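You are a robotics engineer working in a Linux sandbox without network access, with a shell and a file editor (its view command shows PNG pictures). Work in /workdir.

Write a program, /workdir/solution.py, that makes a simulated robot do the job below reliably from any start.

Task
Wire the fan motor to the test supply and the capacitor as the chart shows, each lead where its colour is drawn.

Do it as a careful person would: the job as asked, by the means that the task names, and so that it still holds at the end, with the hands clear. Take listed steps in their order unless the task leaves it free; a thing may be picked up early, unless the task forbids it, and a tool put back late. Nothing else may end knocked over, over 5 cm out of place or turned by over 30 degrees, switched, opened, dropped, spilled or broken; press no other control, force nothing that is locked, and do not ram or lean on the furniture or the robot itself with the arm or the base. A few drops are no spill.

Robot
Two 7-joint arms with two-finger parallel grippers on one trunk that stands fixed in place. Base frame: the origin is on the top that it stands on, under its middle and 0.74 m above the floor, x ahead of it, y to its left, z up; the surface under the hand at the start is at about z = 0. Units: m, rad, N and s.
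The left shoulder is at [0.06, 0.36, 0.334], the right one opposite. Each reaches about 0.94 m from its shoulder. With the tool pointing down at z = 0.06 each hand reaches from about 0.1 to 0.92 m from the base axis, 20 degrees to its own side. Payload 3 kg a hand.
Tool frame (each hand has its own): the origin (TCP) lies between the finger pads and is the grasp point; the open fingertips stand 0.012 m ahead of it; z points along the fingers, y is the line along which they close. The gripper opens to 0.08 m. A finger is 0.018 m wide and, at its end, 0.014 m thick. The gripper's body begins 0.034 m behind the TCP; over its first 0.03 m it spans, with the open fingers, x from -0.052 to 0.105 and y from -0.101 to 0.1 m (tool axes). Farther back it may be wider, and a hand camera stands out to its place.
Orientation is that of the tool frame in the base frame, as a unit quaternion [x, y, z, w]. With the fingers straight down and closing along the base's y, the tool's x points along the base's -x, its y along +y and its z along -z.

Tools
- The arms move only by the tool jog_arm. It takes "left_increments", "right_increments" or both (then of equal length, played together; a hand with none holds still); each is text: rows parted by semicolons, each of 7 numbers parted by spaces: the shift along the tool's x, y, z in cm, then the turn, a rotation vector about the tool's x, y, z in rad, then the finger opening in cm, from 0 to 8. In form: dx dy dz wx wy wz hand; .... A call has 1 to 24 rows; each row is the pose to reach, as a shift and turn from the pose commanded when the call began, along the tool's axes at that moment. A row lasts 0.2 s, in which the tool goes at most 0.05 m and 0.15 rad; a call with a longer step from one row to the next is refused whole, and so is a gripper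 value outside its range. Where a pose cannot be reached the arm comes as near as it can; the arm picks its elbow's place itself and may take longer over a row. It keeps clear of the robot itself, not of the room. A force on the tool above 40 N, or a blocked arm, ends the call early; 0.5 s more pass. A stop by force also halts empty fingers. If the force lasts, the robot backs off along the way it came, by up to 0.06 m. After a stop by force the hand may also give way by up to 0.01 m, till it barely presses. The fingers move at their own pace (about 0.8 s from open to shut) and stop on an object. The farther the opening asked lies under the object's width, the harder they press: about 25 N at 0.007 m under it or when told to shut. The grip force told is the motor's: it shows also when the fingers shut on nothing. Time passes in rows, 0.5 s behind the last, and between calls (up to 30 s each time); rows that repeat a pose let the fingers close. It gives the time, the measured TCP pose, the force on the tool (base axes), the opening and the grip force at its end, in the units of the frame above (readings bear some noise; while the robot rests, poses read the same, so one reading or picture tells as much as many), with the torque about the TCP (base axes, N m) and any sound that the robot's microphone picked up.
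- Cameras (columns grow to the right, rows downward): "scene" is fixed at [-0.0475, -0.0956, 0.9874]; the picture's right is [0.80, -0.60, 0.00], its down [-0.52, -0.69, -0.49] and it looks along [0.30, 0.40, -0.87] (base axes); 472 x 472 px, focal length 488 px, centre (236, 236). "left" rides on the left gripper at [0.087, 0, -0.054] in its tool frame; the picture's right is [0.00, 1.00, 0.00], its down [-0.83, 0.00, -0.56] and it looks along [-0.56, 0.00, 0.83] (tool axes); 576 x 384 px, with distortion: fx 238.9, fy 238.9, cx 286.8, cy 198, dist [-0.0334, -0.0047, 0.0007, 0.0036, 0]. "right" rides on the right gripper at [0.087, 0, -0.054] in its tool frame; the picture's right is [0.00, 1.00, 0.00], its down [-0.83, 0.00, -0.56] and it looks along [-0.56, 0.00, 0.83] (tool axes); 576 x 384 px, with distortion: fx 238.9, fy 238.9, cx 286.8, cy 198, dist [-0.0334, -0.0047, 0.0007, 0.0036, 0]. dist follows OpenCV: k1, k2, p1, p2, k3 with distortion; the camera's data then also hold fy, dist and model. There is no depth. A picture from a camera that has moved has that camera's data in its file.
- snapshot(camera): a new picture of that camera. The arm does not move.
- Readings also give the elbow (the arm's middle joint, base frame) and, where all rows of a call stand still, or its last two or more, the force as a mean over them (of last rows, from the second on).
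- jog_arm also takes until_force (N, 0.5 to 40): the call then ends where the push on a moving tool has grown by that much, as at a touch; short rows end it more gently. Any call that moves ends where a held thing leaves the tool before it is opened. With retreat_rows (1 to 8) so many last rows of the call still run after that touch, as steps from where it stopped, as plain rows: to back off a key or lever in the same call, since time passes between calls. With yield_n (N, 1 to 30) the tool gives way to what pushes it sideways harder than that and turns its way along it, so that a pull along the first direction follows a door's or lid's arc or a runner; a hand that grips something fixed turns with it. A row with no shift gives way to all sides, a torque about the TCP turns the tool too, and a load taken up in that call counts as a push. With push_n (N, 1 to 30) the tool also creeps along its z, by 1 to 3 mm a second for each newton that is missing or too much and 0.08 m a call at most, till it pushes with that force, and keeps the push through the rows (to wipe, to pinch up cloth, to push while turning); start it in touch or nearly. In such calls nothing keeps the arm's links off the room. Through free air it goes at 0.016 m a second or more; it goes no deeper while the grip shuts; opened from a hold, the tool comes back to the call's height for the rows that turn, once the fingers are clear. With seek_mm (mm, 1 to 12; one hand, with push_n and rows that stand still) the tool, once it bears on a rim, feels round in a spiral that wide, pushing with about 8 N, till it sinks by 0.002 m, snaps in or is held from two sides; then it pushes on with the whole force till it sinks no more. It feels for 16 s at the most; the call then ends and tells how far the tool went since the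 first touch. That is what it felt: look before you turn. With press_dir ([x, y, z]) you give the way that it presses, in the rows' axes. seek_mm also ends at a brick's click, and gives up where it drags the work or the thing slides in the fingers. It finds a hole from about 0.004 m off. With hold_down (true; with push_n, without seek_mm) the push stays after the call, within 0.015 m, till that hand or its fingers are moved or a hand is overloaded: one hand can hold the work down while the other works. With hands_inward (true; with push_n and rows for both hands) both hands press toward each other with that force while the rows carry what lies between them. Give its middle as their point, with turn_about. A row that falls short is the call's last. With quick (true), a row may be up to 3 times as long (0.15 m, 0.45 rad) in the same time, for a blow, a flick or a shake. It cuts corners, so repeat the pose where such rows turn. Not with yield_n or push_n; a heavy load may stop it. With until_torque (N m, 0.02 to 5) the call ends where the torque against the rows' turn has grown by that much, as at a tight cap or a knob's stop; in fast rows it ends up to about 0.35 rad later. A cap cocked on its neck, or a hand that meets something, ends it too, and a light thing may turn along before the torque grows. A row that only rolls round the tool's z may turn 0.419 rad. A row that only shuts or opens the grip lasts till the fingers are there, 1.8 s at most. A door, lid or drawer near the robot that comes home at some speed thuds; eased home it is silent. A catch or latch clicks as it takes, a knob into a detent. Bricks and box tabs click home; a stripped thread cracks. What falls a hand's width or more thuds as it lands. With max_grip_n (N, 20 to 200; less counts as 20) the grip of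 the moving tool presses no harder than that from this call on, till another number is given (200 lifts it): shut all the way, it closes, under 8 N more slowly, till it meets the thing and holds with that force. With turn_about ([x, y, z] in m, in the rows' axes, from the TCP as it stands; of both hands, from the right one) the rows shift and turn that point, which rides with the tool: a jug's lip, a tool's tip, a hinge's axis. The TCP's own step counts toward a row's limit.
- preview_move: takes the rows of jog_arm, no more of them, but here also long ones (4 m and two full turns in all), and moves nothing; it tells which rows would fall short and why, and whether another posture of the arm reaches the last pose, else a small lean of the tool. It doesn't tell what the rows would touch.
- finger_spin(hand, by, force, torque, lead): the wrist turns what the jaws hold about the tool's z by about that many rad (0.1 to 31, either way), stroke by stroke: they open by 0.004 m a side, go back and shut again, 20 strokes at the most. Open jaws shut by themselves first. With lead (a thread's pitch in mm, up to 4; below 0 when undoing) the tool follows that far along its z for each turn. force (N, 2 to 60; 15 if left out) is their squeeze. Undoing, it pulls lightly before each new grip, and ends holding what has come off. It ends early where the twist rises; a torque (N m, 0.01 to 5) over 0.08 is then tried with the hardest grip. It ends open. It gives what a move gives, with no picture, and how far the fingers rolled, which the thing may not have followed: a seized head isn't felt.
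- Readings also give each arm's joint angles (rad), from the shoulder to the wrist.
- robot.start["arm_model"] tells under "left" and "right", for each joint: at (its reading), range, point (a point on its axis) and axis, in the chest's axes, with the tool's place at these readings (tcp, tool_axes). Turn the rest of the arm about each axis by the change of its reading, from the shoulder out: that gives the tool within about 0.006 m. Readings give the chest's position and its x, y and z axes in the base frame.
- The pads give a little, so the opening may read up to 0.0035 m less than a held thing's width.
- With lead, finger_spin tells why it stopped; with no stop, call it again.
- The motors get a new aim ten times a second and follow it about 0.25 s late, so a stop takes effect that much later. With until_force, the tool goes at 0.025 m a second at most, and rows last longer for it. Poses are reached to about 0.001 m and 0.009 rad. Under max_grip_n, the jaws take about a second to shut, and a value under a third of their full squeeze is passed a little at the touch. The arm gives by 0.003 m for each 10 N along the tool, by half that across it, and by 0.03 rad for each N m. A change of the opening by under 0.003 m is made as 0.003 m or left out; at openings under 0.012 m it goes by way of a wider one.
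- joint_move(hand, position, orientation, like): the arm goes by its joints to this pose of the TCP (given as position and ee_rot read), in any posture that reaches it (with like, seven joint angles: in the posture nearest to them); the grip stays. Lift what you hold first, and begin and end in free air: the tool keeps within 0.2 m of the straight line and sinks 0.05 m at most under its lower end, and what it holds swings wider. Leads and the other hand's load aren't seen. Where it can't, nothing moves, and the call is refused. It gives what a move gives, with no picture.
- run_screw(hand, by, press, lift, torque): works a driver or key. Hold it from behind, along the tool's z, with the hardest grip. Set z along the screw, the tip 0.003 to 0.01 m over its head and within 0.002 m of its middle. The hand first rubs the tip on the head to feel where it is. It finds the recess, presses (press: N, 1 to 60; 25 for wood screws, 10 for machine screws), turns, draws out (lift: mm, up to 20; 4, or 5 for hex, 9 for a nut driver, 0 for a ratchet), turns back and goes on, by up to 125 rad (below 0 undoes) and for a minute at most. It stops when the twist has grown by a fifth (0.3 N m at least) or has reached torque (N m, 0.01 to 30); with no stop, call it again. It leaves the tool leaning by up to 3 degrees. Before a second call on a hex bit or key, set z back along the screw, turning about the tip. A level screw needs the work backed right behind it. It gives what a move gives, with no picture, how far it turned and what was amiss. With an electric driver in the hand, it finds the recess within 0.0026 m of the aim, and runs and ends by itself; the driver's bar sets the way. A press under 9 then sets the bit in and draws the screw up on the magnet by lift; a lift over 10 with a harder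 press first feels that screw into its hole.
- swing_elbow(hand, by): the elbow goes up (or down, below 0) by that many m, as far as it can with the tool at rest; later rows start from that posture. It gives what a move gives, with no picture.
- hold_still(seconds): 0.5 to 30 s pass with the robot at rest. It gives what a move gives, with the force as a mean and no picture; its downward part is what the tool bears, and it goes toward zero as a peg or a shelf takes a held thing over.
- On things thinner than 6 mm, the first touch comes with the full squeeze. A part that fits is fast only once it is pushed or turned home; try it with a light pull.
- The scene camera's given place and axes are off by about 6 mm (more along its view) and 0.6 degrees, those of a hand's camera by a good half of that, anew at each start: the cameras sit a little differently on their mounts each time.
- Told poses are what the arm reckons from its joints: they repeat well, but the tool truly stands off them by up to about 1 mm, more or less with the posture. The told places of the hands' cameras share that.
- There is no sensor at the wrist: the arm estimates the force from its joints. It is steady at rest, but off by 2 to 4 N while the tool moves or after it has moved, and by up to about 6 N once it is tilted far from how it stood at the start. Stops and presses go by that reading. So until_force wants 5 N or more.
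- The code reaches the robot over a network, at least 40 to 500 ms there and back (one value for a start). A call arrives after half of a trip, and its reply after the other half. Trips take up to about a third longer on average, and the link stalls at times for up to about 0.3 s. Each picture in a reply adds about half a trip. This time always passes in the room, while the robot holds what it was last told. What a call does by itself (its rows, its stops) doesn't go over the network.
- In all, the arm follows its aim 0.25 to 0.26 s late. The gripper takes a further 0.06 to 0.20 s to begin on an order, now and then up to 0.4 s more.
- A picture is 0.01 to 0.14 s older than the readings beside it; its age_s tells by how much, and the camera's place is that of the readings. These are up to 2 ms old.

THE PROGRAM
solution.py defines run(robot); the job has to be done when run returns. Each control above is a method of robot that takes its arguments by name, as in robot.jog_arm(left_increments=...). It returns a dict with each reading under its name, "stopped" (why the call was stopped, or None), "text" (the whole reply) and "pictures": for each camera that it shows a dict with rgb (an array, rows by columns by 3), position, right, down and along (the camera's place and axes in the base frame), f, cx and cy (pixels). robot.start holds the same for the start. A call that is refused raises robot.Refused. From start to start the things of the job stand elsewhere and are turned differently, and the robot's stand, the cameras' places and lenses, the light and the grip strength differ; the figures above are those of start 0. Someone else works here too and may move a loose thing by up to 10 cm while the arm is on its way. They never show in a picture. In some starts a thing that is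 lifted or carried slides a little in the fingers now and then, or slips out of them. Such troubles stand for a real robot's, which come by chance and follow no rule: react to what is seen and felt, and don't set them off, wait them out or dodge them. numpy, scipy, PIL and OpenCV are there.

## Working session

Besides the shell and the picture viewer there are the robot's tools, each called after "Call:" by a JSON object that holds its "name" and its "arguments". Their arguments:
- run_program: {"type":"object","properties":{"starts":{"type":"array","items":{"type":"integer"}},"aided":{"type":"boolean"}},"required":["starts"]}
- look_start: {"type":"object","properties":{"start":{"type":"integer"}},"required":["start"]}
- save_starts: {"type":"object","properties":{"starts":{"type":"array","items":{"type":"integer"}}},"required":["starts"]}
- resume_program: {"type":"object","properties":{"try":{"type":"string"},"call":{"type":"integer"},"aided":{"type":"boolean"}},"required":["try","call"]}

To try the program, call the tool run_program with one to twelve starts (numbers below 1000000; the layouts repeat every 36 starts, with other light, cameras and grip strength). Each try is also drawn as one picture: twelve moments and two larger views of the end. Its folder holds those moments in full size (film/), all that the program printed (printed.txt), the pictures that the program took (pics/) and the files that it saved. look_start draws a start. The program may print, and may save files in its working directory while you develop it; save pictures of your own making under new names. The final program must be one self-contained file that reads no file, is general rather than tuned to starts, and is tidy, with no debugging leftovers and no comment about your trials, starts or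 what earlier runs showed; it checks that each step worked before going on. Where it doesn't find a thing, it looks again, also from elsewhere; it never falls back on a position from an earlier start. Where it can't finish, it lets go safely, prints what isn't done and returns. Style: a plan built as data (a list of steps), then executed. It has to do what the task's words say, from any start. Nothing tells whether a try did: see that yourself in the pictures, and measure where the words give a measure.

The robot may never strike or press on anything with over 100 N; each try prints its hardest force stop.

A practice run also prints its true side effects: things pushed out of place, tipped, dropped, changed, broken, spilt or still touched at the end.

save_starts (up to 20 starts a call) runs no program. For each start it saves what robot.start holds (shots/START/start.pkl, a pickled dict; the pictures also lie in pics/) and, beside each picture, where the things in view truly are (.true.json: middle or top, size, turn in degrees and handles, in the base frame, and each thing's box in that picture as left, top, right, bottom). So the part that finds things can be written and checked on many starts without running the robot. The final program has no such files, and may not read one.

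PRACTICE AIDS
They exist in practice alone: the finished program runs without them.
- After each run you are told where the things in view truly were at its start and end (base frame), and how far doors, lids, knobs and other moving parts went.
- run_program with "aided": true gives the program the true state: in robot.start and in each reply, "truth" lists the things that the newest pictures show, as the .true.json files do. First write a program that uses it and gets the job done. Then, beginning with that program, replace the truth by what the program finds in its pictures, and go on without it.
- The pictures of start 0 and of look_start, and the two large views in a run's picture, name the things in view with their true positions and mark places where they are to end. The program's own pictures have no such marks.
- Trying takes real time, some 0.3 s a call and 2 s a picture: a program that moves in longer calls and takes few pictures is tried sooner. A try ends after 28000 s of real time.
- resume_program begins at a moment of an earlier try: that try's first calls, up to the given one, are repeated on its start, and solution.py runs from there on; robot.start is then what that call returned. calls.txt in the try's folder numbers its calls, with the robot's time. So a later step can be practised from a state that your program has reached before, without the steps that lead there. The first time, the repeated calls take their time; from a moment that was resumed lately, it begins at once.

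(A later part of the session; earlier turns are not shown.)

```bash
cd /workdir; cp bak/src_056/* src/; cat src/plan.py
```

```text
# ---------------------------------------------------------------- planning

# A way to hold a lead: with the camera over the cable (flip 0) or over the pin (flip 1), the fingers leaning toward the
# pin by pitch, so far back from the plug's front, their tips reaching so far below its axis. A hold on the cable has a
# site: its spot (x, y, yaw) in the plug's frame.
Hold = namedtuple("Hold", "flip pitch back dip site", defaults=[None])
# A way to take or set a plug: the tool's poses on the way in, the fingers' opening, postures for the first pose, their
# costs, and the frames that the plug is to pass before.
Way = namedtuple("Way", "hand hold plug poses opening postures costs via", defaults=[()])
# A way to take a plug, a way to set it, and the postures from above the plug to before its goal.
Route = namedtuple("Route", "take put path cost")

PLUG_HOLDS = [Hold(flip, np.radians(pitch), back, 0.004)
              for flip, pitches in ((0, (0, 5, 10, 18, 25, 31)), (1, (0, 6, 11, 20, 35)))
              for pitch in pitches for back in (0.012, 0.016, 0.02, 0.022, 0.024)]
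MOVE_HOLDS = [Hold(flip, np.radians(pitch), back, 0.004)
              for flip, pitches in ((0, (-40, -20, 0, 20)), (1, (-15, 0, 20, 40)))
              for pitch in pitches for back in (0.012, 0.022)]
CABLE_HOLDS = [Hold(flip, np.radians(pitch), 0.0, 0.0058) for flip in (0, 1) for pitch in (0, 15, -15)]
ROLLS = np.radians([0] + [side * roll for roll in (10, 15, 20, 25, 30, 40, 46) for side in (-1, 1)])
SKEWS = (0.0, -0.55, 0.55)
WIDE, OPEN, AJAR = 0.034, 0.026, 0.018
HOVER, LOW, HANGING = 0.06, 0.035, 0.43
# What a plug passes on its way to a socket: x and y from that socket's panel, height, and yaw in degrees.
# A lead's first plug is lifted till the lead hangs free, and comes down to the motor with the lead laid out behind it.
FROM_RIGHT = ((-0.045, -0.52, HANGING, 90), (-0.045, -0.45, 0.33, 90), (-0.04, -0.35, 0.19, 75),
              (-0.025, -0.27, 0.1, 15), (-0.025, -0.19, 0.08, 0))
FROM_LEFT = ((-0.04, 0.37, HANGING, -60), (-0.025, 0.16, 0.11, 0))
# The second plug first feeds the slack in between the capacitor and the motor, where it is off the left arm's foot.
FEEDING = ((-0.12, -0.055, 0.035, 260), (-0.09, 0, 0.06, 270), (-0.05, 0.03, 0.07, 315))
TO_SUPPLY = ((-0.03, 0.09, 0.08, 0),)
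# Beside which panel a lead is put aside: where it is lifted to, and where its plug is laid.
ASIDE = {CAPACITOR: ((0.09, -0.25, HANGING, 60), (0.22, -0.11, HALF, 60)),
         SUPPLY: ((0.09, 0.22, HANGING, -60), (0.23, 0.14, HALF, -60))}
LANES = grid(np.arange(-0.08, 0.6, 0.02), np.arange(-0.14, 1.0, 0.02), [0.0])
STAGES = grid(np.arange(0.02, 0.45, 0.025), np.arange(-0.04, 0.92, 0.025), np.arange(-4, 5) * PI / 6)
STAGE_OUTLINE = np.array([(PIN, 0), (-BODY / 2, 0), (-BODY - BOOT, 0), (-0.08, 0)])


def grasp(frame, hold):
    """The tool's pose that holds a plug."""
    origin, axes = frame
    if hold.site:
        origin, axes = origin + axes @ [*hold.site[:2], 0], axes @ turn(2, hold.site[2])
    rise = 0.012 * np.cos(hold.pitch) + 0.009 * abs(np.sin(hold.pitch)) - hold.dip
    return (origin + axes @ [-hold.back - rise * np.tan(hold.pitch), 0, rise],
            axes @ turn(1, -hold.pitch) @ DOWN @ turn(2, PI * hold.flip))


def held_frame(pose, hold):
    """The frame of a plug that the tool holds."""
    position, axes = grasp((np.zeros(3), np.eye(3)), hold)
    return pose[0] - pose[1] @ axes.T @ position, pose[1] @ axes.T


def tightness(own, room):
    """A cost for small gaps between the tool and the robot or the room."""
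    return 2 * np.exp(-own.clip(0) / 0.008) + 2 * np.exp(-room.clip(0) / 0.004) + BARRED * ((own < 0) | (room < 0.0005))


class Planner:
    """Finds routes for the plugs. It shuns the tool's poses at which something has gone wrong."""

    def __init__(self, body, bench):
        self.body, self.bench = body, bench
        self.failures = []
        self.lanes = None

    def doubt(self, pose):
        return sum(8 * np.exp(-(norm(pose[0] - position) / 0.025) ** 2 - (angle_between(pose[1], axes) / 0.3) ** 2)
                   for position, axes in self.failures)

    def way(self, hand, hold, plug, poses, opening, cost):
        body = self.body
        with body.alone(hand):
            q = body.postures(hand, poses[0])
            if not len(q):
                return []
            passed = [between(a, b, share) for a, b in zip(poses, poses[1:]) for share in (0, 0.5, 1)]
            paths, lost = body.track(hand, q, passed)
            costs = body.strain(hand, paths.reshape(-1, 7)).reshape(len(q), -1).max(1) + BARRED * lost
        costs += cost + (hand == "right") + self.doubt(poses[-1])
        fit = costs < BARRED
        return [Way(hand, hold, plug, poses, opening, q[fit], costs[fit])] if fit.any() else []

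    def station(self, panel, x, y, z, yaw):
        return np.r_[self.bench.panels[panel] + (x, y), z], turn(2, np.radians(yaw))

    def approach(self, socket):
        """The frames that a plug is to pass on its way to a socket."""
        panel, partner = PANEL_OF[socket], self.bench.partner(socket)
        to_motor = FROM_LEFT if PANEL_OF[partner] == SUPPLY else FROM_RIGHT
        stations = {SUPPLY: TO_SUPPLY, CAPACITOR: FEEDING, MOTOR: to_motor}[panel]
        if panel == MOTOR and partner in self.bench.seated:
            stations = stations[-1:]
        return [self.station(panel, *station) for station in stations]

    def ways_to_socket(self, socket):
        """The best ways to push a plug into a socket, a few for each kind of hold."""
        self.bench.set_clutter()
        options, paths = list(product(PLUG_HOLDS, ROLLS, (0.004, 0.0075, 0.011))), []
        for hold, roll, gap in options:
            seat = self.bench.mouth(socket), turn(0, roll)
            before = shifted(grasp(seat, hold), -(PIN + gap) * EX)
            paths.append([shifted(before, 0.035 * EZ), before, grasp(seat, hold)])
        passed = [pose for gate, before, home in paths for pose in (gate, before, shifted(home, 0.002 * EX))]
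        own, room = self.body.tool_clearance(passed, AJAR)
        costs = (tightness(own, room) + 2 * ramp(own, 0.005, 0.002) + BARRED * (own < 0.0015)).reshape(-1, 3).max(1)
        costs += [roll ** 2 + 4 * (abs(roll) > 0.75) + 110 * (0.011 - gap) + 30 * abs(hold.back - 0.016)
                  for hold, roll, gap in options]
        ways, tried = [], set()
        for i in np.argsort(costs)[:(costs < BARRED).sum()]:
            hold, roll, _ = options[i]
            for hand in HANDS:
                alike = sum((way.hand, way.hold[:2]) == (hand, hold[:2]) for way in ways)
                if (hand, hold[:2], roll) not in tried and alike < 2:
                    tried.add((hand, hold[:2], roll))
                    ways += self.way(hand, hold, None, paths[i], AJAR, costs[i])
        return [way._replace(via=self.approach(socket)) for way in ways]

    def snag(self, plug, pose, opening):
        """A cost for cables that lie where the fingers come down."""
        across = pose[1][:2, 1]
        cost = 0
        for lead in self.bench.loose:
            along, aside = np.abs((lead.cable[:, :2] - pose[0][:2]) @ [[-across[1], across[0]], across]).T
            foreign = aside >= 0.008 * (lead.colour == plug.colour)
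            cost += 3 * ((along < 0.015) & (aside < opening / 2 + 0.016) & foreign).any()
        return cost

    def ways_to_plug(self, plug, grips, skews=(0.0,)):
        """The ways to take a plug off the bench, or to lay it there, with the given pairs of hand and hold.
        Fingers that come down askew turn the plug as they shut."""
        ways = []
        for (hand, hold), skew in product(grips, skews):
            pose = grasp(lying(plug.spot), hold._replace(back=0, site=(-hold.back, 0, skew)) if skew else hold)
            opening = WIDE if skew else OPEN
            starts = (shifted(pose, HOVER * EZ), withdrawn(pose, HOVER))
            descents = [between(start, pose, i / 4) for start in starts for i in range(5)]
            own, room = self.body.tool_clearance(descents, opening)
            costs = tightness(own - 0.005, room - 0.003).reshape(2, -1).max(1) + (0, 0.3)
            costs += 4 * abs(skew) + self.snag(plug, pose, opening)
            if costs.min() < BARRED:
                ways += self.way(hand, hold, plug, [starts[costs.argmin()], pose], opening, costs.min())
        return ways

    def ways_to_move(self, plug):
        """The ways to take a plug that is only to be laid elsewhere: by its body, or by the cable near it."""
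        self.bench.set_clutter(plug)
        ways = self.ways_to_plug(plug, [(hand, hold) for hand in HANDS for hold in MOVE_HOLDS], SKEWS)
        self.bench.set_clutter()
        sites = 0
        for count, spot in list(enumerate(plug.cable))[1:-1:2]:
            site = (*(spot - plug.spot)[:2] @ turn(2, plug.spot[2])[:2, :2], spot[2] - plug.spot[2])
            grips = [(hand, hold._replace(site=site)) for hand in HANDS for hold in CABLE_HOLDS]
            found = self.ways_to_plug(plug, grips)
            ways += [way._replace(costs=way.costs + 2.5 + 0.4 * count + 2 * abs(way.hold.pitch)) for way in found]
            sites += bool(found)
            if sites == 3:
                break
        return sorted(ways, key=lambda way: way.costs.min())

    def leeway(self, plug, hold):
        """The gaps that a carried plug must keep: to the room, to the air over the motor, and the slack in its lead."""
        origin, axes = held_frame((np.zeros(3), np.eye(3)), hold)
        ends = np.array([origin + axes[:, 0] * x for x in (PIN, 0, -BODY - BOOT)])
        anchor = self.bench.anchor(plug.colour)
        wall = Box((0, -0.085, 0), (0.1, 0.085, 0.2), np.r_[self.bench.panels[MOTOR], 0])

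        def spare(positions, frames):
            points = positions[:, None] + ends @ np.swapaxes(frames, 1, 2)
            slack = TETHER + 0.05 - norm(points[:, 2] - (points[:, 2] if anchor is None else anchor))
            return np.c_[np.minimum(self.body.room(points), wall.distance(points)), slack]
        return spare

    def lane(self, begin, end):
        """Points on the bench between two places that lead round the panels' front, so that a cable stays free."""
        if self.lanes is None:
            supply, motor, capacitor = np.c_[self.bench.panels, np.zeros(3)]
            blocks = [Box((0, -0.055, -1), (1, 0.055, 1), panel) for panel in (supply, capacitor)]
            blocks += [Box((0, -0.085, -1), (1, 0.1, 1), motor), Box((-1, -0.06, -1), (0.09, 0.06, 1)),
                       Box((-1, -0.09, -1), (0.09, 0.09, 1), self.body.arms["left"].shoulder)]
            toll = 1 + 8 * np.exp(-np.min([block.distance(LANES) for block in blocks], 0) / 0.02)
            lengths = gaps(LANES, LANES)
            self.lanes = lengths * (lengths < 0.046) * (toll + toll[:, None])
        first, last = gaps(np.array([begin, end]), LANES).argmin(1)
        previous, nodes = dijkstra(self.lanes, indices=last, return_predecessors=True)[1], [first]
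        while nodes[-1] != last:
            nodes.append(previous[nodes[-1]])
        points = np.vstack([begin, LANES[nodes[1:-1]], end]) * [1, 1, 0]
        points[1:-1] = (points[:-2] + 2 * points[1:-1] + points[2:]) / 4
        return points

    def carrying(self, begin, via, end, hold):
        """The tool's poses as it carries a plug from one pose to another: along a lane, then through the frames."""
        first, second, *rest = [held_frame(begin, hold), *via, held_frame(end, hold)]
        points = self.lane(first[0], second[0])
        lengths = np.r_[0, np.cumsum(norm(np.diff(points, axis=0)) + 1e-6)]
        frames = [first]
        for point, share in zip(points[1:-1], lengths[1:] / lengths[-1]):
            origin, axes = between(first, second, share)
            frames.append((point + max(origin[2], LOW) * EZ, axes))
        frames += [second] + rest
        legs = [norm(b[0] - a[0]) / 0.03 + angle_between(a[1], b[1]) / 0.2 for a, b in zip(frames, frames[1:])]
        effort, numbers = np.cumsum([0] + legs), np.linspace(0, len(frames) - 1.000001, len(frames))
        marks = np.interp(np.linspace(0, effort[-1], int(effort[-1]) + 3), effort, numbers)
        return [grasp(between(*frames[int(mark):int(mark) + 2], mark % 1), hold) for mark in marks]

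    def join(self, take, put):
        """The route by a way to take a plug and a way to set it."""
        body, hand = self.body, take.hand
        self.bench.set_clutter(take.plug)
        begin, end = between(*take.poses, 0.55), between(*put.poses[:2], 0.55 if put.plug else 0.2)
        carried = self.carrying(begin, put.via, end, take.hold)
        poses = take.poses + carried + put.poses[1:] + put.poses[:1]
        free = np.pad(np.ones(len(carried) - 2, bool), (3, len(put.poses) + 1))
        with body.alone(hand):
            path, cost = body.ease(hand, poses, free, self.leeway(take.plug, take.hold))
        path = np.vstack([path[0], path[2:2 + len(carried)]])
        print("DBG   route", take.plug.colour, take.plug.spot.round(3), hand, take.hold.flip, round(np.degrees(take.hold.pitch)), take.hold.back, take.hold.site and np.round(take.hold.site, 2), "cost", round(take.costs.min(), 1), round(put.costs.min(), 1), round(cost, 1), len(path))
        return Route(take, put, path, cost + take.costs.min() + put.costs.min() + 0.1 * body.effort(hand, path[0]))

    def route(self, takes, puts, count=10):
        """The best route by some ways to take a plug and some to set it, or None."""
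        pairs = [(take, put) for take in takes for put in puts if take[:2] == put[:2]]
        costs = np.array([(take.costs[:, None] + put.costs + 0.7 * norm(take.postures[:, None] - put.postures)).min()
                          for take, put in pairs])
        best = None
        for _ in range(min(count, len(pairs))):
            take, put = pairs[costs.argmin()]
            if best and costs.min() > best.cost - 1:
                break
            costs[costs.argmin()] = np.inf
            route = self.join(take, put)
            alike = [way.hand == take.hand and angle_between(way.poses[1][1], take.poses[1][1]) < 0.3
                     for way, _ in pairs]
            costs += np.multiply(alike, 0.7 if route.cost < BARRED else 2)
            if route.cost < (best.cost if best else BARRED):
                best = route
        return best

    def route_to_socket(self, plug, puts):
        self.bench.set_clutter(plug)
        return self.route(self.ways_to_plug(plug, {put[:2] for put in puts}, SKEWS), puts)

    def stages(self, plug, puts):
        """Open spots to which a plug can be moved and from which it can be taken to its socket, the nearest first."""
        body, bench = self.body, self.bench
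        bench.set_clutter(plug)
        facing = np.arctan2(*puts[0].via[0][1][1::-1, 0])
        spots, anchor = STAGES + [0, 0, facing], bench.anchor(plug.colour)
        outline = place(spots, STAGE_OUTLINE)
        strewn = np.vstack([np.zeros((1, 3))] + [np.vstack([lead.cable, middle_of(lead.spot)]) for lead in bench.loose
                                                 if lead.colour != plug.colour])
        free = np.min([body.room(outline, -1.0).min(1), gaps(outline[..., :2], strewn[:, :2])[:, :3].min((1, 2)),
                       norm(outline - body.arms["left"].shoulder * [1, 1, 0]).min(1) - 0.12,
                       outline[..., 0].min(1) + 0.03], 0)
        shift, spin = norm(spots[:, :2] - plug.spot[:2]), np.abs(STAGES[:, 2] - wrap(plug.spot[2] - facing))
        costs = 12 * shift + (0.8 if anchor is None else 2) * spin + 0.3 * np.abs(STAGES[:, 2])
        costs += 5 * np.exp(-free.clip(0) / 0.025)
        costs += 0.5 * len(self.failures) * body.random.random(len(spots)) + BARRED * ((shift < 0.03) | (spin > 3))
        if anchor is not None:
            costs += BARRED * (np.abs(norm(outline[:, 2] - anchor) - 0.2) > TETHER - 0.2)
        tried, holds = [], {put.hold for put in puts}
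        for spot in spots[np.argsort(costs)[:min((costs < BARRED).sum(), 1500)]]:
            if any(norm(spot[:2] - old[:2]) < 0.06 and abs(wrap(spot[2] - old[2])) < 0.6 for old in tried):
                continue
            bench.set_clutter(plug)
            own, room = body.tool_clearance([grasp(lying(spot), hold) for hold in holds], 2 * OPEN)
            if np.minimum(own - 0.02, room - 0.01).max() > 0:
                tried.append(spot)
                yield plug._replace(spot=spot, cable=plug.cable[:0])

    def route_to_stage(self, plug, puts):
        """A route that lays a plug where it can be taken for one of the ways to its socket."""
        takes = self.ways_to_move(plug)[:14]
        for stage in islice(self.stages(plug, puts), 12 if takes else 0):
            lays = self.ways_to_plug(stage, {take[:2] for take in takes})
            if lays and self.route(self.ways_to_plug(stage, {put[:2] for put in puts}), puts, 2):
                route = self.route(takes, lays, 3)
                if route:
                    return route
        return None

    def route_aside(self, plug, panel):
        """A route that takes a whole lead out of the way."""
        takes = self.ways_to_move(plug)[:20]
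        lifted, (x, y, _, yaw) = ASIDE[panel]
        spot = np.r_[self.bench.panels[panel] + (x, y), np.radians(yaw)]
        lays = self.ways_to_plug(plug._replace(spot=spot, cable=plug.cable[:0]), {take[:2] for take in takes})
        return self.route(takes, [lay._replace(via=[self.station(panel, *lifted)]) for lay in lays])
```

```bash
cd /workdir; cat src/task.py
```

```text
# ---------------------------------------------------------------- the job

Step = namedtuple("Step", "action socket")
TRIES = 8
STILL = np.zeros((8, 3))
PATIENCE = 3000  # seconds after which nothing new is begun


class Job:
    def __init__(self, robot):
        self.body = Body(robot)
        self.bench = Bench(self.body)
        self.planner = Planner(self.body, self.bench)
        self.held, self.leading, self.tries = None, False, 0
        self.offset = np.zeros(3)

    def aim(self, way):
        """Looks at what is to be taken from close by; gives the pose that takes it."""
        bench, hold, (colour, spot, _, _) = self.bench, way.hold, way.plug
        view = bench.picture(way.hand)
        bench.note(way.hand, view)
        if hold.site:
            expected = np.r_[place(spot, np.array([hold.site]))[0, :2], spot[2] + hold.site[2]]
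            found, sure = fit_cable(view, colour_maps(view)[colour], expected)
        else:
            expected = spot
            yaws = spot[2] + np.arange(-3, 4) * 0.12
            found, sure = fit_plug(view, colour_maps(view), colour, middle_of(spot)[:2], yaws, 0.014)
            bench.set_clutter(min(bench.plugs(colour), key=lambda seen: norm(seen.spot[:2] - found[:2]), default=None))
        print("DBG aim", ((found - expected) * [1000, 1000, 57]).round(1), round(sure, 2))
        if sure < 0.45:
            bench.loose = [plug for plug in bench.loose if plug is not way.plug]
            raise Trouble(f"the {colour} lead is not where it was")
        (position, axes), spin = way.poses[1], turn(2, found[2] - expected[2])
        return lying(found)[0] + spin @ (position - lying(expected)[0]), spin @ axes

    def take(self, route):
        """Takes a plug or its cable off the bench."""
        body, bench, way = self.body, self.bench, route.take
        hand, colour = way.hand, way.plug.colour
        bench.set_clutter()
        body.go(hand, route.path[0])
        body.grip(hand, way.opening)
        pose = self.aim(way)
        above = shifted(pose, 0.35 * (way.poses[0][0] - way.poses[1][0]))
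        own, room = body.tool_clearance([above, pose], way.opening)
        if min(own.min(), room.min()) < -0.002:
            raise Trouble(f"there is no room to take the {colour} lead")
        bench.taken += 1
        if body.glide(hand, above):
            body.glide(hand, pose, step=0.005, until_force=12)
        self.offset = (body.pose(hand)[0] - pose[0]) @ pose[1]
        if norm(self.offset) > 0.0045:
            print("DBG down", (self.offset * 1000).round(1), body.state[hand + "_ft_force"], body.state["stopped"])
            body.glide(hand, way.poses[0], until_force=30)
            raise Trouble(f"the fingers did not get down to the {colour} lead")
        body.grip(hand, 0)
        self.held = route
        DEBUG(self, "grip")
        self.check_grip()

    def holding(self):
        way = self.held.take
        width = self.body.width(way.hand)
        return 0.001 < width < 0.007 if way.hold.site else 0.0105 < width < 0.0185

    def check_grip(self):
        if not self.holding():
            print("DBG width", self.body.width(self.held.take.hand))
            raise Trouble(f"the fingers do not hold the {self.held.take.plug.colour} lead")

    def carry(self, path):
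        self.body.sweep(self.held.take.hand, path, 18)
        self.check_grip()

    def release(self, away):
        hand = self.held.take.hand
        self.body.grip(hand, AJAR)
        self.held = None
        self.body.glide(hand, away, until_force=25)

    def lay(self, way):
        """Lays what is held on the bench, and looks how it came to lie."""
        bench, plug = self.bench, self.held.take.plug
        if self.body.glide(way.hand, between(*way.poses, 0.7)):
            self.body.glide(way.hand, between(*way.poses, 0.98), step=0.005, until_force=10)
        bench.moved[plug.colour] = way.plug.spot, self.leading
        bench.loose = [known for known in bench.loose if known is not plug] + [way.plug]
        self.release(way.poses[0])
        bench.note(way.hand, bench.picture(way.hand))

    def bear(self, shifts, force, **options):
        """Pushes the held plug toward the panel, while the hand makes small shifts."""
        body, hand = self.body, self.held.take.hand
        pose = body.pose(hand)
        poses = [shifted(pose, shift) for shift in shifts]
        body.jog(hand, poses, push_n=force, press_dir=(EX @ pose[1]).tolist(), **options)
        DEBUG(self, f"press{force}")

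    def press(self, shifts, force, **options):
        """Pushes only a plug that has not yet snapped in."""
        if not self.body.snapped:
            self.bear(shifts, force, **options)

    def shove(self, hand, step, force):
        """Adds to a full push for a moment; a stop at the robot's force limit is no knock here."""
        body = self.body
        if not body.snapped:
            kept, body.knocks = (body.knocks, body.wary), 0
            body.glide(hand, shifted(body.pose(hand), 0.006 * EX), step=step, until_force=force)
            body.knocks, body.wary = kept
            DEBUG(self, f"pressS{force}")

    def find_hole(self, hand, before, home, up):
        """Feels for the hole with a light push, if need be a little lower and higher; tells whether the pin sank in."""
        body = self.body
        for rise in (0, -0.006, 0.005):
            starts = [shifted(before, rise * up - back * EX) for back in (0, 0.004, -0.002)]
            if any(body.glide(hand, start, step=0.005, until_force=14) for start in starts):
                self.check_grip()
                DEBUG(self, "before")
                self.press(STILL[:3], 12, seek_mm=4)
                short = (home[0] - body.pose(hand)[0])[0]
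                if body.snapped or "sank" in (body.state["stopped"] or "") or short < 0.009:
                    return short > -0.004
                self.pull_out(hand, before)
        return False

    def pull_out(self, hand, before):
        body = self.body
        for _ in range(2):
            pose = body.pose(hand)
            body.jog(hand, [shifted(pose, (before[0] - pose[0]) * EX * i / 8) for i in range(1, 9)])

    def lever(self, hand, home, up):
        """A plug that sits askew in the fingers jams in the hole's mouth; it is levered straight till it slides on."""
        body = self.body
        jammed = body.pose(hand)[0]
        sense = -1 if (jammed - home[0]) @ up > 0 else 1
        steps, gone = 2 + round(abs((jammed - home[0]) @ up) / 0.002), 0
        for way in [sense] * steps + [-sense] * (steps + 3):
            if -way * up @ body.state[hand + "_ft_force"] < 16:
                self.press(STILL[:6] + 0.002 * way * up, 14)
                gone += way
            if body.pose(hand)[0][0] > max(jammed[0] + 0.003, home[0][0] - 0.008):
                return
        self.press(STILL[:6] - 0.002 * gone * up, 14)

    def push_home(self, hand, home, up):
        """Pushes till the plug snaps in: steadily, then harder, then with a wiggle. A grip that slides is renewed."""
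        def jammed(short):
            offset = self.body.pose(hand)[0] - home[0]
            return offset[0] < -short or abs(offset @ up) > 0.0035

        phases = np.linspace(0, 2 * PI, 21)[1:, None]
        wiggle = 0.0012 * (np.sin(phases) * up + np.sin(2 * phases) * np.cross(up, EX))
        for short, harder in ((0.008, (0.0003, 8)), (0.002, (0.0015, 14))):
            self.press(STILL, 28)
            if jammed(short):
                self.lever(hand, home, up)
            self.press(STILL, 28)
            deep = not jammed(0.009)
            for push in (partial(self.shove, hand, *harder), partial(self.press, wiggle, 30)):
                push()
                if not self.body.snapped and self.body.pose(hand)[0][0] > home[0][0] - 0.0015:
                    if not deep:
                        return
                    self.regrip(hand, home)

    def regrip(self, hand, home):
        """Takes a new grip on a plug whose pin rests in the hole, just short of home."""
        body = self.body
        body.glide(hand, shifted(body.pose(hand), -0.001 * EX))
        body.grip(hand, AJAR)
        body.glide(hand, shifted(body.pose(hand), (home[0] - body.pose(hand)[0] - 0.006) * EX), step=0.005)
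        body.grip(hand, 0)
        DEBUG(self, "pressR")
        self.check_grip()

    def push_in(self, socket, way):
        """Seats the held plug and lets go of it."""
        body, hand = self.body, way.hand
        gate, before, home = (shifted(pose, pose[1] @ self.offset) for pose in way.poses)
        up, body.snapped = held_frame(home, way.hold)[1][:, 2], False
        DEBUG(self, home)
        if self.find_hole(hand, before, home, up):
            self.push_home(hand, home, up)
            if not body.snapped:
                self.pull_out(hand, before)
            if not self.holding():
                self.regrip(hand, home)
                self.push_home(hand, home, up)
        if not body.snapped:
            self.pull_out(hand, before)
            body.glide(hand, before, gate, step=0.005, until_force=20)
            raise Trouble(f"the plug did not snap into {socket}")
        self.bench.seated.add(socket)
        self.bear(STILL[:6], 15)
        body.glide(hand, shifted(body.pose(hand), -0.002 * EX))
        DEBUG(self, "pressE")
        self.release(shifted(body.pose(hand), gate[0] - before[0] - 0.008 * EX))
        body.glide(hand, shifted(body.pose(hand), 0.05 * EZ))

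    def let_go(self):
        """Lays what the hand still holds back where it came from, or else on what is under it."""
        body, (way, _, path, _) = self.body, self.held
        try:
            self.check_grip()
            passed = norm(body.arms[way.hand].pose(path)[0] - body.pose(way.hand)[0]).argmin()
            self.carry(path[max(passed, 1):0:-1])
            self.lay(way)
        except Trouble:
            pose = body.pose(way.hand)
            if self.holding():
                body.glide(way.hand, shifted(pose, (0.02 - pose[0][2]) * EZ), step=0.005, until_force=10)
            self.release(shifted(pose, max(0.075 - pose[0][2], 0) * EZ))

    def move(self, route, socket=None):
        """Takes a plug along a route; a pose at which that goes wrong is shunned from then on."""
        bench, plug = self.bench, route.take.plug
        at_stake, self.leading = route.take, bench.leads_the_way(plug)
        try:
            self.take(route)
            at_stake = route.put
            if route.put.via:
                bench.loose = [known for known in bench.loose if known.colour != plug.colour]
                bench.moved.pop(plug.colour, None)
            self.carry(route.path[1:])
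            if route.put.plug:
                self.lay(route.put)
            else:
                self.push_in(socket, route.put)
        except Trouble:
            self.planner.failures.append(at_stake.poses[-1])
            if self.held:
                self.let_go()
            raise

    def loose_plugs(self, socket):
        """The plugs that may go into a socket, the one that should first."""
        return sorted(self.bench.search(self.bench.chart[socket]), key=self.bench.leads_the_way, reverse=True)

    def put_aside(self, socket):
        """Gets this socket's lead off the strip before the panels, where another lead is to be laid out first."""
        plugs = self.loose_plugs(socket)
        face = self.bench.panels[MOTOR, 0]
        clear = all(plug.spot[0] > face - 0.02 and (plug.cable[:, 0] > face - 0.08).all() for plug in plugs)
        if clear or self.bench.partner(socket) in self.bench.seated:
            return True
        routes = (self.planner.route_aside(plug, PANEL_OF[self.bench.partner(socket)]) for plug in plugs)
        route = next(filter(None, routes), None)
        if route:
            self.move(route)
        return True

    def routes(self, socket, puts):
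        """What can be done toward seating a plug, the most direct first. After some tries either plug will do."""
        bench, planner, partner = self.bench, self.planner, self.bench.partner(socket)
        plugs = self.loose_plugs(socket)
        fit = [plug for plug in plugs if partner in bench.seated or bench.leads_the_way(plug) or self.tries > 4]
        yield from (planner.route_to_socket(plug, puts) for plug in fit)
        yield from (planner.route_to_stage(plug, puts) for plug in fit)
        self.tries += 2  # the last resorts use up more tries
        yield from (planner.route_aside(plug, PANEL_OF[partner]) for plug in plugs if partner not in bench.seated)
        yield from (planner.route_to_stage(plug, puts) for plug in plugs[len(fit):])

    def plug_in(self, socket):
        """Seats a plug of the charted colour; one that lies awkwardly is first moved into the open."""
        bench = self.bench
        if PANEL_OF[socket] != MOTOR and bench.partner(socket) not in bench.seated:
            return True
        puts = self.planner.ways_to_socket(socket)
        if not puts:
            print(f"no hand can get at {socket}")
            return True
        route = next(filter(None, self.routes(socket, puts)), None)
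        if not route:
            bench.taken += 1
            raise Trouble(f"there is no way to take the {bench.chart[socket]} lead to {socket}")
        self.move(route, socket)
        return socket in bench.seated

    def work_off(self, step):
        self.planner.failures, self.tries = [], 0
        while self.tries < TRIES and step.socket not in self.bench.seated and self.body.state["time_s"] < PATIENCE:
            self.tries += 1
            try:
                if step.action(self, step.socket):
                    return
            except Trouble as why:
                print(why)

    def stand_clear(self):
        with suppress(Trouble, Stuck):
            if self.held:
                self.let_go()
        for hand in HANDS:
            with suppress(Trouble, Stuck):
                self.body.park(hand)


def make_plan(bench):
    """Lead by lead, the motor's end first; of two leads on one side the later one is put aside before."""
    plan = []
    for first, second in (("LINK", "START"), ("COMMON", "MAIN")):
        plan.append(Step(Job.put_aside, second))
        plan += [Step(Job.plug_in, end) for socket in (first, second) for end in (socket, bench.partner(socket))]
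    return plan


def run(robot):
    job = Job(robot)
    bench = job.bench
    try:
        bench.survey()
        bench.read_chart()
        DEBUG(job, "survey")
        for _ in range(2):
            for step in make_plan(bench):
                job.work_off(step)
            bench.inspect()
            if bench.seated == set(NAMES):
                break
    except (Trouble, Stuck) as why:
        print(why)
    job.stand_clear()
    DEBUG(job, "end")
    missing = [socket for socket in NAMES if socket not in bench.seated]
    print("Not wired: " + ", ".join(missing) if missing else "All four leads are plugged in as the chart shows.")
```

```bash
cd /workdir; cat src/motion.py
```

```text
# ---------------------------------------------------------------- moving

POLE = Box((-0.022, -0.022, 0), (0.022, 0.022, 1.0), round_about=2)
POLE_BASE = [Box((-0.057, -0.057, 0), (0.057, 0.057, 0.085), round_about=2),
             Box((-0.13, -0.034, 0.075), (0.086, 0.034, 0.115))]
KEEP_OFF = 0.021  # the gap that the controller keeps between parts of the robot
PARKED = {"left": np.array([0, -0.3, -1.0, 1.9, 0, 1.5, 0]), "right": np.array([0.0, -0.45, 0, 1.9, 0, 1.5, 0])}
CABLE_LAYER = 0.075  # empty hands travel above the cables
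BARRED, TOUCHING = 100.0, 3.5
PART = 8


def other(hand):
    return HANDS[hand == "left"]


class Body:
    """The robot: its readings, its room to move, and its motions. One arm works while the other is parked."""

    def __init__(self, robot):
        self.robot = robot
        self.state = robot.start
        self.arms = {hand: Arm(hand, robot.start) for hand in HANDS}
        self.opening = {hand: self.width(hand) for hand in HANDS}
        self.resting = {hand: self.arms[hand].balls(self.joints(hand), 0.08)[0] for hand in HANDS}
        self.furniture, self.clutter = [], []
        self.random = np.random.default_rng(1)
        self.knocks, self.wary, self.snapped = 0, False, False

    def heed(self, reply):
        """Takes in the reply to a move. After a knock the arm feels its way, and after a few it stops for good."""
        self.state = reply
        self.snapped |= "snap" in reply["text"]
        if "passed its limit" in (reply["stopped"] or ""):
            print("DBG KNOCK", reply["stopped"][:90], reply["left_position"], reply["right_position"])
            self.knocks, self.wary = self.knocks + 1, True
            if self.knocks > 4:
                raise Stuck("the arm keeps running into something")

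    def joints(self, hand):
        return np.array(self.state[hand + "_joint angles"])

    def pose(self, hand):
        return np.array(self.state[hand + "_position"]), Rotation.from_quat(self.state[hand + "_ee_rot"]).as_matrix()

    def width(self, hand):
        return self.state[hand + "_gripper_width"]

    def room(self, points, floor=0.0):
        """How far points are from the bench and what stands on it."""
        boxes = POLE_BASE + self.furniture + self.clutter
        return np.min([points[..., 2] - floor] + [box.distance(points) for box in boxes], 0)

    def tool_clearance(self, poses, opening):
        """For each pose of a hand: the gap to the robot's feet and pole beyond what must be kept, and to the room."""
        points = np.array([position + ball_places(opening)[TOOL] @ axes.T for position, axes in poses])
        feet = np.vstack([balls[BALL_LINK == 0] for balls in self.resting.values()])
        own = np.minimum((gaps(points, feet) - np.tile(RADII[BALL_LINK == 0], 2)).min(2), POLE.distance(points))
        return (own - RADII[TOOL]).min(1) - KEEP_OFF, (self.room(points, -0.02 * FINGER[TOOL]) - RADII[TOOL]).min(1)

    def clearance(self, hand, q, opening):
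        """The same two gaps for postures of an arm, ball by ball."""
        balls = self.arms[hand].balls(q, opening)
        bulky, foot, moving, far = RADII > 0.011, BALL_LINK == 0, BALL_LINK > 1, BALL_LINK > 3
        still, sizes = np.vstack([self.resting[other(hand)][bulky], balls[0, foot]]), np.r_[RADII[bulky], RADII[foot]]
        own, room = np.ones((2,) + balls.shape[:2])
        own[:, moving] = POLE.distance(balls[:, moving]) - RADII[moving]
        own[:, far] = np.minimum(own[:, far], (gaps(balls[:, far], still) - sizes).min(2) - RADII[far])
        own[:, OUTER] = np.minimum(own[:, OUTER], (gaps(balls[:, INNER], balls[:, OUTER]) - TOUCH).min(1))
        room[:, moving] = self.room(balls[:, moving]) - RADII[moving]
        return own - KEEP_OFF, room

    def strain(self, hand, q):
        """A cost for how near the arm's links come to stops and obstacles."""
        own, room = (gap[:, ~TOOL].min(1) for gap in self.clearance(hand, q, 0.02))
        slack = self.arms[hand].slack(q)
        cost = 4 * np.exp(-own.clip(0) / 0.015) + 2 * np.exp(-room.clip(0) / 0.015) + 3 * np.exp(-slack.clip(0) / 0.1)
        return cost + BARRED * ((own < 0) | (room < 0.005) | (slack < 0.04))

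    def postures(self, hand, pose, count=14):
        """Some easy and unlike postures for a pose."""
        q = self.arms[hand].postures(*pose, 64)
        if not len(q):
            return q
        cost, chosen = self.strain(hand, q), []
        for i in np.argsort(cost):
            if cost[i] < BARRED and len(chosen) < count and all(norm(q[i] - q[j]) > 0.45 for j in chosen):
                chosen.append(i)
        return q[chosen]

    def track(self, hand, q, poses):
        """The paths of postures as the tool passes through the poses, and which of them are lost on the way."""
        paths, lost = [], np.zeros(len(q), bool)
        for pose in poses:
            last = q
            q, there = self.arms[hand].follow(q, *pose)
            lost |= ~there | (np.abs(q - last).max(1) > 0.6)
            paths.append(q)
        return np.stack(paths, 1), lost

    def crowding(self, hand, paths, free, leeway):
        """How hard paths press on their bounds, from 0 to TOUCHING and on; the tool counts at its free poses only."""
        arm, q = self.arms[hand], paths.reshape(-1, 7)
        counted = np.resize(free, len(q))[:, None]
        spaces = [np.where(counted | ~TOOL, gap, 1) for gap in self.clearance(hand, q, 0.013)]
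        spaces += [np.where(counted, leeway(*arm.pose(q)), 1), 0.1 * (q - arm.range[:, 0]), 0.1 * (arm.range[:, 1] - q)]
        return np.logaddexp(0, TOUCHING - np.hstack(spaces) / 0.004).reshape(paths.shape[:-1] + (-1,))

    def thread(self, hand, poses):
        """A rough path of postures through poses; it passes over those that are out of reach."""
        layers = {i: self.arms[hand].postures(*pose, 72)
                  for i, pose in enumerate(poses) if i % 2 or i in (0, len(poses) - 1)}
        paths, totals, passed = None, None, []
        for i, q in layers.items():
            if not len(q):
                continue
            costs = 2 * np.minimum(self.strain(hand, q), 15)
            if passed:
                sums = totals + 40 * gaps(q, paths[:, -1]) ** 2 / (i - passed[-1])
                paths, totals = np.concatenate([paths[sums.argmin(1)], q[:, None]], 1), sums.min(1) + costs
            else:
                paths, totals = q[:, None], costs
            passed.append(i)
        return np.array([np.interp(np.arange(len(poses)), passed, joint) for joint in paths[totals.argmin()].T]).T

    def ease(self, hand, poses, free, leeway):
        """A path of postures that keeps off its bounds, and strictly to the poses that are not free; and its cost."""
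        arm, path = self.arms[hand], self.thread(hand, poses)
        places, frames = (np.array(part) for part in zip(*poses))
        weights = np.repeat(np.where(free[:, None], [30, 3], [1500, 300]), 3, 1)
        nodes = np.eye(len(path))
        steps = np.diff(nodes, axis=0)
        smooth = np.kron(40 * steps.T @ steps, np.eye(7))
        legs = np.flatnonzero(free[1:] | free[:-1])
        blend = np.vstack([nodes, nodes[legs] + 0.5 * steps[legs], nodes[legs[-1:]] + 0.8 * steps[legs[-1:]]])
        spread, between_nodes = np.kron(blend, np.eye(7)), len(blend) - len(path)
        best = (np.inf, path, BARRED)
        for count in range(24):
            path[~free] = arm.follow(path[~free], places[~free], frames[~free])[0]
            paths = blend @ path + 1e-5 * np.eye(8, 7, -1)[:, None]
            position, axes = arm.pose(paths[:, :len(path)].reshape(-1, 7))
            spin = Rotation.from_matrix(axes @ np.tile(frames, (8, 1, 1)).swapaxes(1, 2)).as_rotvec()
            astray = np.c_[position - np.tile(places, (8, 1)), spin].reshape(8, -1, 6) * weights
            misses = np.concatenate([np.pad(astray, ((0, 0), (0, between_nodes), (0, 0))),
                                     self.crowding(hand, paths, np.r_[free, [True] * between_nodes], leeway)], -1)
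            total = (misses[0] ** 2).sum() + path.ravel() @ smooth @ path.ravel()
            if total < best[0]:
                gain, worst, stride = best[0] - total, np.abs(misses[0]).max(), np.abs(steps @ path).max()
                cost = worst + total / 50 + 8 * max(worst - 3, 0) + 25 * max(stride - 0.27, 0)
                best = (total, path, cost + BARRED * (worst > TOUCHING or stride > 0.5))
                if gain < 0.01 * total:
                    break
            slopes = np.moveaxis(misses[1:] - misses[0], 0, 1) / 1e-5
            curve = spread.T @ block_diag(*slopes @ slopes.swapaxes(1, 2)) @ spread + smooth
            curve += (1 + count) * np.eye(path.size)
            step = np.linalg.solve(curve, spread.T @ (slopes @ misses[0, ..., None]).ravel() + smooth @ path.ravel())
            path = path - step.reshape(-1, 7) * min(1, 0.3 / np.abs(step).max())
        return best[1:]

    def find_path(self, hand, begin, goal, tries):
        """Joint-space waypoints for an empty hand between two postures, or None."""
        arm, ends = self.arms[hand], np.array([begin, goal])
        wanted = np.array([[0.016], [0.02], [CABLE_LAYER], [0.012]])

        def margins(q):
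            heights = (arm.balls(q, self.width(hand))[..., 2] - RADII)[:, OUTER]
            spaces = *self.clearance(hand, q, self.width(hand)), heights
            return np.array([gap.min(1) for gap in spaces] + [0.1 * arm.slack(q)])

        def free(q):
            away = np.abs(q[:, None] - ends).max(2) * 0.04 - 0.003
            return (margins(q) > np.minimum((at_ends[:, None] + away).min(2), wanted)).all(0)

        def passable(a, b):
            q = np.linspace(a, b, int(np.abs(b - a).max() / 0.04) + 2)
            points = arm.pose(q)[0]
            line = np.linspace(points[0], points[-1], len(q))
            return norm(points - line).max() < 0.12 and points[:, 2].min() > line[:, 2].min() - 0.04 and free(q).all()

        def grow(tree, target):
            """Extends a tree toward a posture, as far as the way is free."""
            nodes, parents = tree
            i = int(np.argmin(norm(np.array(nodes) - target)))
            step = (target - nodes[i]) * min(1, 0.4 / (norm(target - nodes[i]) + 1e-9))
            q = nodes[i] + np.linspace(0, 1, 8)[1:, None] * step
            count = np.cumprod(free(q)).sum()
            if count > 1:
                nodes.append(q[count - 1])
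                parents.append(i)
            return count

        def branch(nodes, parents):
            chain = [len(nodes) - 1]
            while chain[-1]:
                chain.append(parents[chain[-1]])
            return [nodes[i] for i in chain]

        at_ends = margins(ends)
        if passable(begin, goal):
            return [goal]
        trees = [([begin], [0]), ([goal], [0])]
        for tree, end in zip(trees, ends):
            for q in self.track(hand, end[None], [shifted(arm.pose(end), 0.03 * i * EZ) for i in (1, 2, 3)])[0][0]:
                grow(tree, q)
        for n in range(tries):
            first, second = trees[::1 if n % 2 else -1]
            if n % 4 < 2:
                target = begin + (goal - begin) * self.random.random() + self.random.normal(size=7) * (0.25 + n / tries)
            else:
                target = first[0][int(len(first[0]) * self.random.random() ** 0.5)] + self.random.normal(size=7) * 0.25
            if grow(first, np.clip(target, arm.range[:, 0] + 0.06, arm.range[:, 1] - 0.06)) > 1:
                while grow(second, first[0][-1]) == 7:
                    if norm(second[0][-1] - first[0][-1]) < 1e-6:
                        return self.shorten(branch(*trees[0])[::-1] + branch(*trees[1])[1:], passable)[1:]
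        return None

    def shorten(self, path, passable):
        for _ in range(100):
            if len(path) < 3:
                break
            i = self.random.integers(1, len(path) - 1)
            if passable(path[i - 1], path[i + 1]):
                del path[i]
                continue
            moved = path[i] + ((path[i - 1] + path[i + 1]) / 2 - path[i]) * self.random.random(7)
            if passable(path[i - 1], moved) and passable(moved, path[i + 1]):
                path[i] = moved
        return path

    def swing(self, hand, q):
        """Goes by the joints to a posture; tells whether the robot took the order."""
        position, axes = self.arms[hand].pose(q)
        try:
            self.heed(self.robot.joint_move(hand=hand, position=position.tolist(), like=q.tolist(),
                                            orientation=Rotation.from_matrix(axes).as_quat().tolist()))
        except self.robot.Refused as why:
            print("DBG refused", hand, q.round(2).tolist(), self.joints(hand).round(2).tolist(), np.min(self.clearance(hand, q, 0.013), 2).round(3).ravel().tolist(), why)
            return False
        if np.abs(self.joints(hand) - q).max() > 0.35: print("DBG swing off", hand, (self.joints(hand) - q).round(2))
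        if self.state["stopped"]:
            raise Trouble(f"the {hand} arm was stopped: {self.state['stopped']}")
        return True

    def travel(self, hand, goal):
        """Goes round the obstacles to a posture. A leg that the robot refuses is gone in short steps."""
        for _ in range(3):
            begin = self.joints(hand)
            path = self.find_path(hand, begin, goal, 200)
            if path is None:
                legs = [self.find_path(hand, *ends, 4000) for ends in ((begin, PARKED[hand]), (PARKED[hand], goal))]
                if None in legs:
                    break
                path = legs[0] + legs[1]
            for q in path:
                begin = self.joints(hand)
                if self.wary or not self.swing(hand, q):
                    self.sweep(hand, np.linspace(begin, q, int(norm(q - begin) / 0.15) + 2)[1:], 20)
                if np.abs(self.joints(hand) - q).max() > 0.4:
                    break
            else:
                self.wary = False
                return
        print("DBG noway", hand, self.joints(hand).round(3).tolist(), goal.round(3).tolist(), self.width(hand))
        raise Trouble(f"the {hand} arm found no way")

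    def sweep(self, hand, path, force):
        """Takes the tool gently along a path of postures; the arm is set right before it drifts far from them.
        Where that fails, it goes back and takes that part by its joints."""
        while len(path):
            begin, part = self.joints(hand), path[:PART]
            poses = [self.arms[hand].pose(q) for q in (begin, *part)]
            drift = np.abs(self.track(hand, begin[None], poses[1:])[0][0] - part).max(1)
            stride = np.abs(np.diff([begin, *part], axis=0))[:, :6].max(1)
            count = max(1, np.cumprod((drift < 0.22) & (stride < 0.25)).sum())
            there = self.glide(hand, *poses[1:count + 1], until_force=force)
            reached, path = path[count - 1], path[count:]
            print("DBG sweep", there, count, drift[count - 1].round(2), (self.joints(hand) - reached).round(2), self.pose(hand)[0].round(3), self.state["stopped"])
            if self.state["stopped"] and "robot's body" not in self.state["stopped"]:
                raise Trouble(f"the {hand} hand was held up on its way")
            astray = np.abs(self.joints(hand) - reached).max()
            if (not there or astray > 0.13) and not self.swing(hand, reached) and astray > 0.4:
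                passed = np.argmin([norm(position - self.pose(hand)[0]) for position, _ in poses[:count]])
                self.glide(hand, *poses[passed::-1], until_force=force)
                if not all(self.swing(hand, q) for q in (begin, *part[:count])):
                    raise Trouble(f"the {hand} arm did not keep to its way")

    def park(self, hand):
        if norm(self.pose(hand)[0] - self.arms[hand].pose(PARKED[hand])[0]) > 0.02:
            self.travel(hand, PARKED[hand])
        self.resting[hand] = self.arms[hand].balls(self.joints(hand), 0.08)[0]

    @contextmanager
    def alone(self, hand):
        """For planning: takes the other arm as parked."""
        idle = other(hand)
        kept, self.resting[idle] = self.resting[idle], self.arms[idle].balls(PARKED[idle], 0.08)[0]
        yield
        self.resting[idle] = kept

    def go(self, hand, goal):
        """Takes an empty hand to a posture, with the other one out of the way."""
        self.park(other(hand))
        self.travel(hand, goal)

    def effort(self, hand, q):
        return norm((q - self.joints(hand)) * [1, 1, 1, 1, 0.7, 0.7, 0.5])

    def rows(self, hand, poses):
        here, axes = self.pose(hand)
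        rows = [np.r_[(p - here) @ axes * 100, Rotation.from_matrix(axes.T @ r).as_rotvec(), self.opening[hand] * 100]
                for p, r in poses]
        return {hand + "_increments": "; ".join(" ".join(f"{value:.4f}" for value in row) for row in rows)}

    def jog(self, hand, poses, **options):
        """Plays poses, given in the base frame, as the rows of one call."""
        try:
            self.heed(self.robot.jog_arm(**self.rows(hand, poses), **options))
        except self.robot.Refused as why:
            raise Trouble(f"a move of the {hand} hand was refused: {why}") from why
        return self.state

    def glide(self, hand, *poses, step=0.02, until_force=15):
        """Moves the tool in straight lines through poses, until it is held up; tells whether it got there."""
        rows = []
        for first, second in zip((self.pose(hand),) + poses, poses):
            count = int(max(norm(second[0] - first[0]), angle_between(second[1], first[1]) / 6) / step) + 1
            rows += [between(first, second, (i + 1) / count) for i in range(count)]
        for i in range(0, len(rows), 24):
            part = rows[i:i + 24]
            stopped = self.jog(hand, part, until_force=until_force)["stopped"]
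            if stopped or norm(self.pose(hand)[0] - part[-1][0]) > 0.02:
                break
        position, axes = self.pose(hand)
        return norm(position - poses[-1][0]) < 0.0025 and angle_between(axes, poses[-1][1]) < 0.04

    def grip(self, hand, opening):
        self.opening[hand] = opening
        self.jog(hand, [self.pose(hand)])
```

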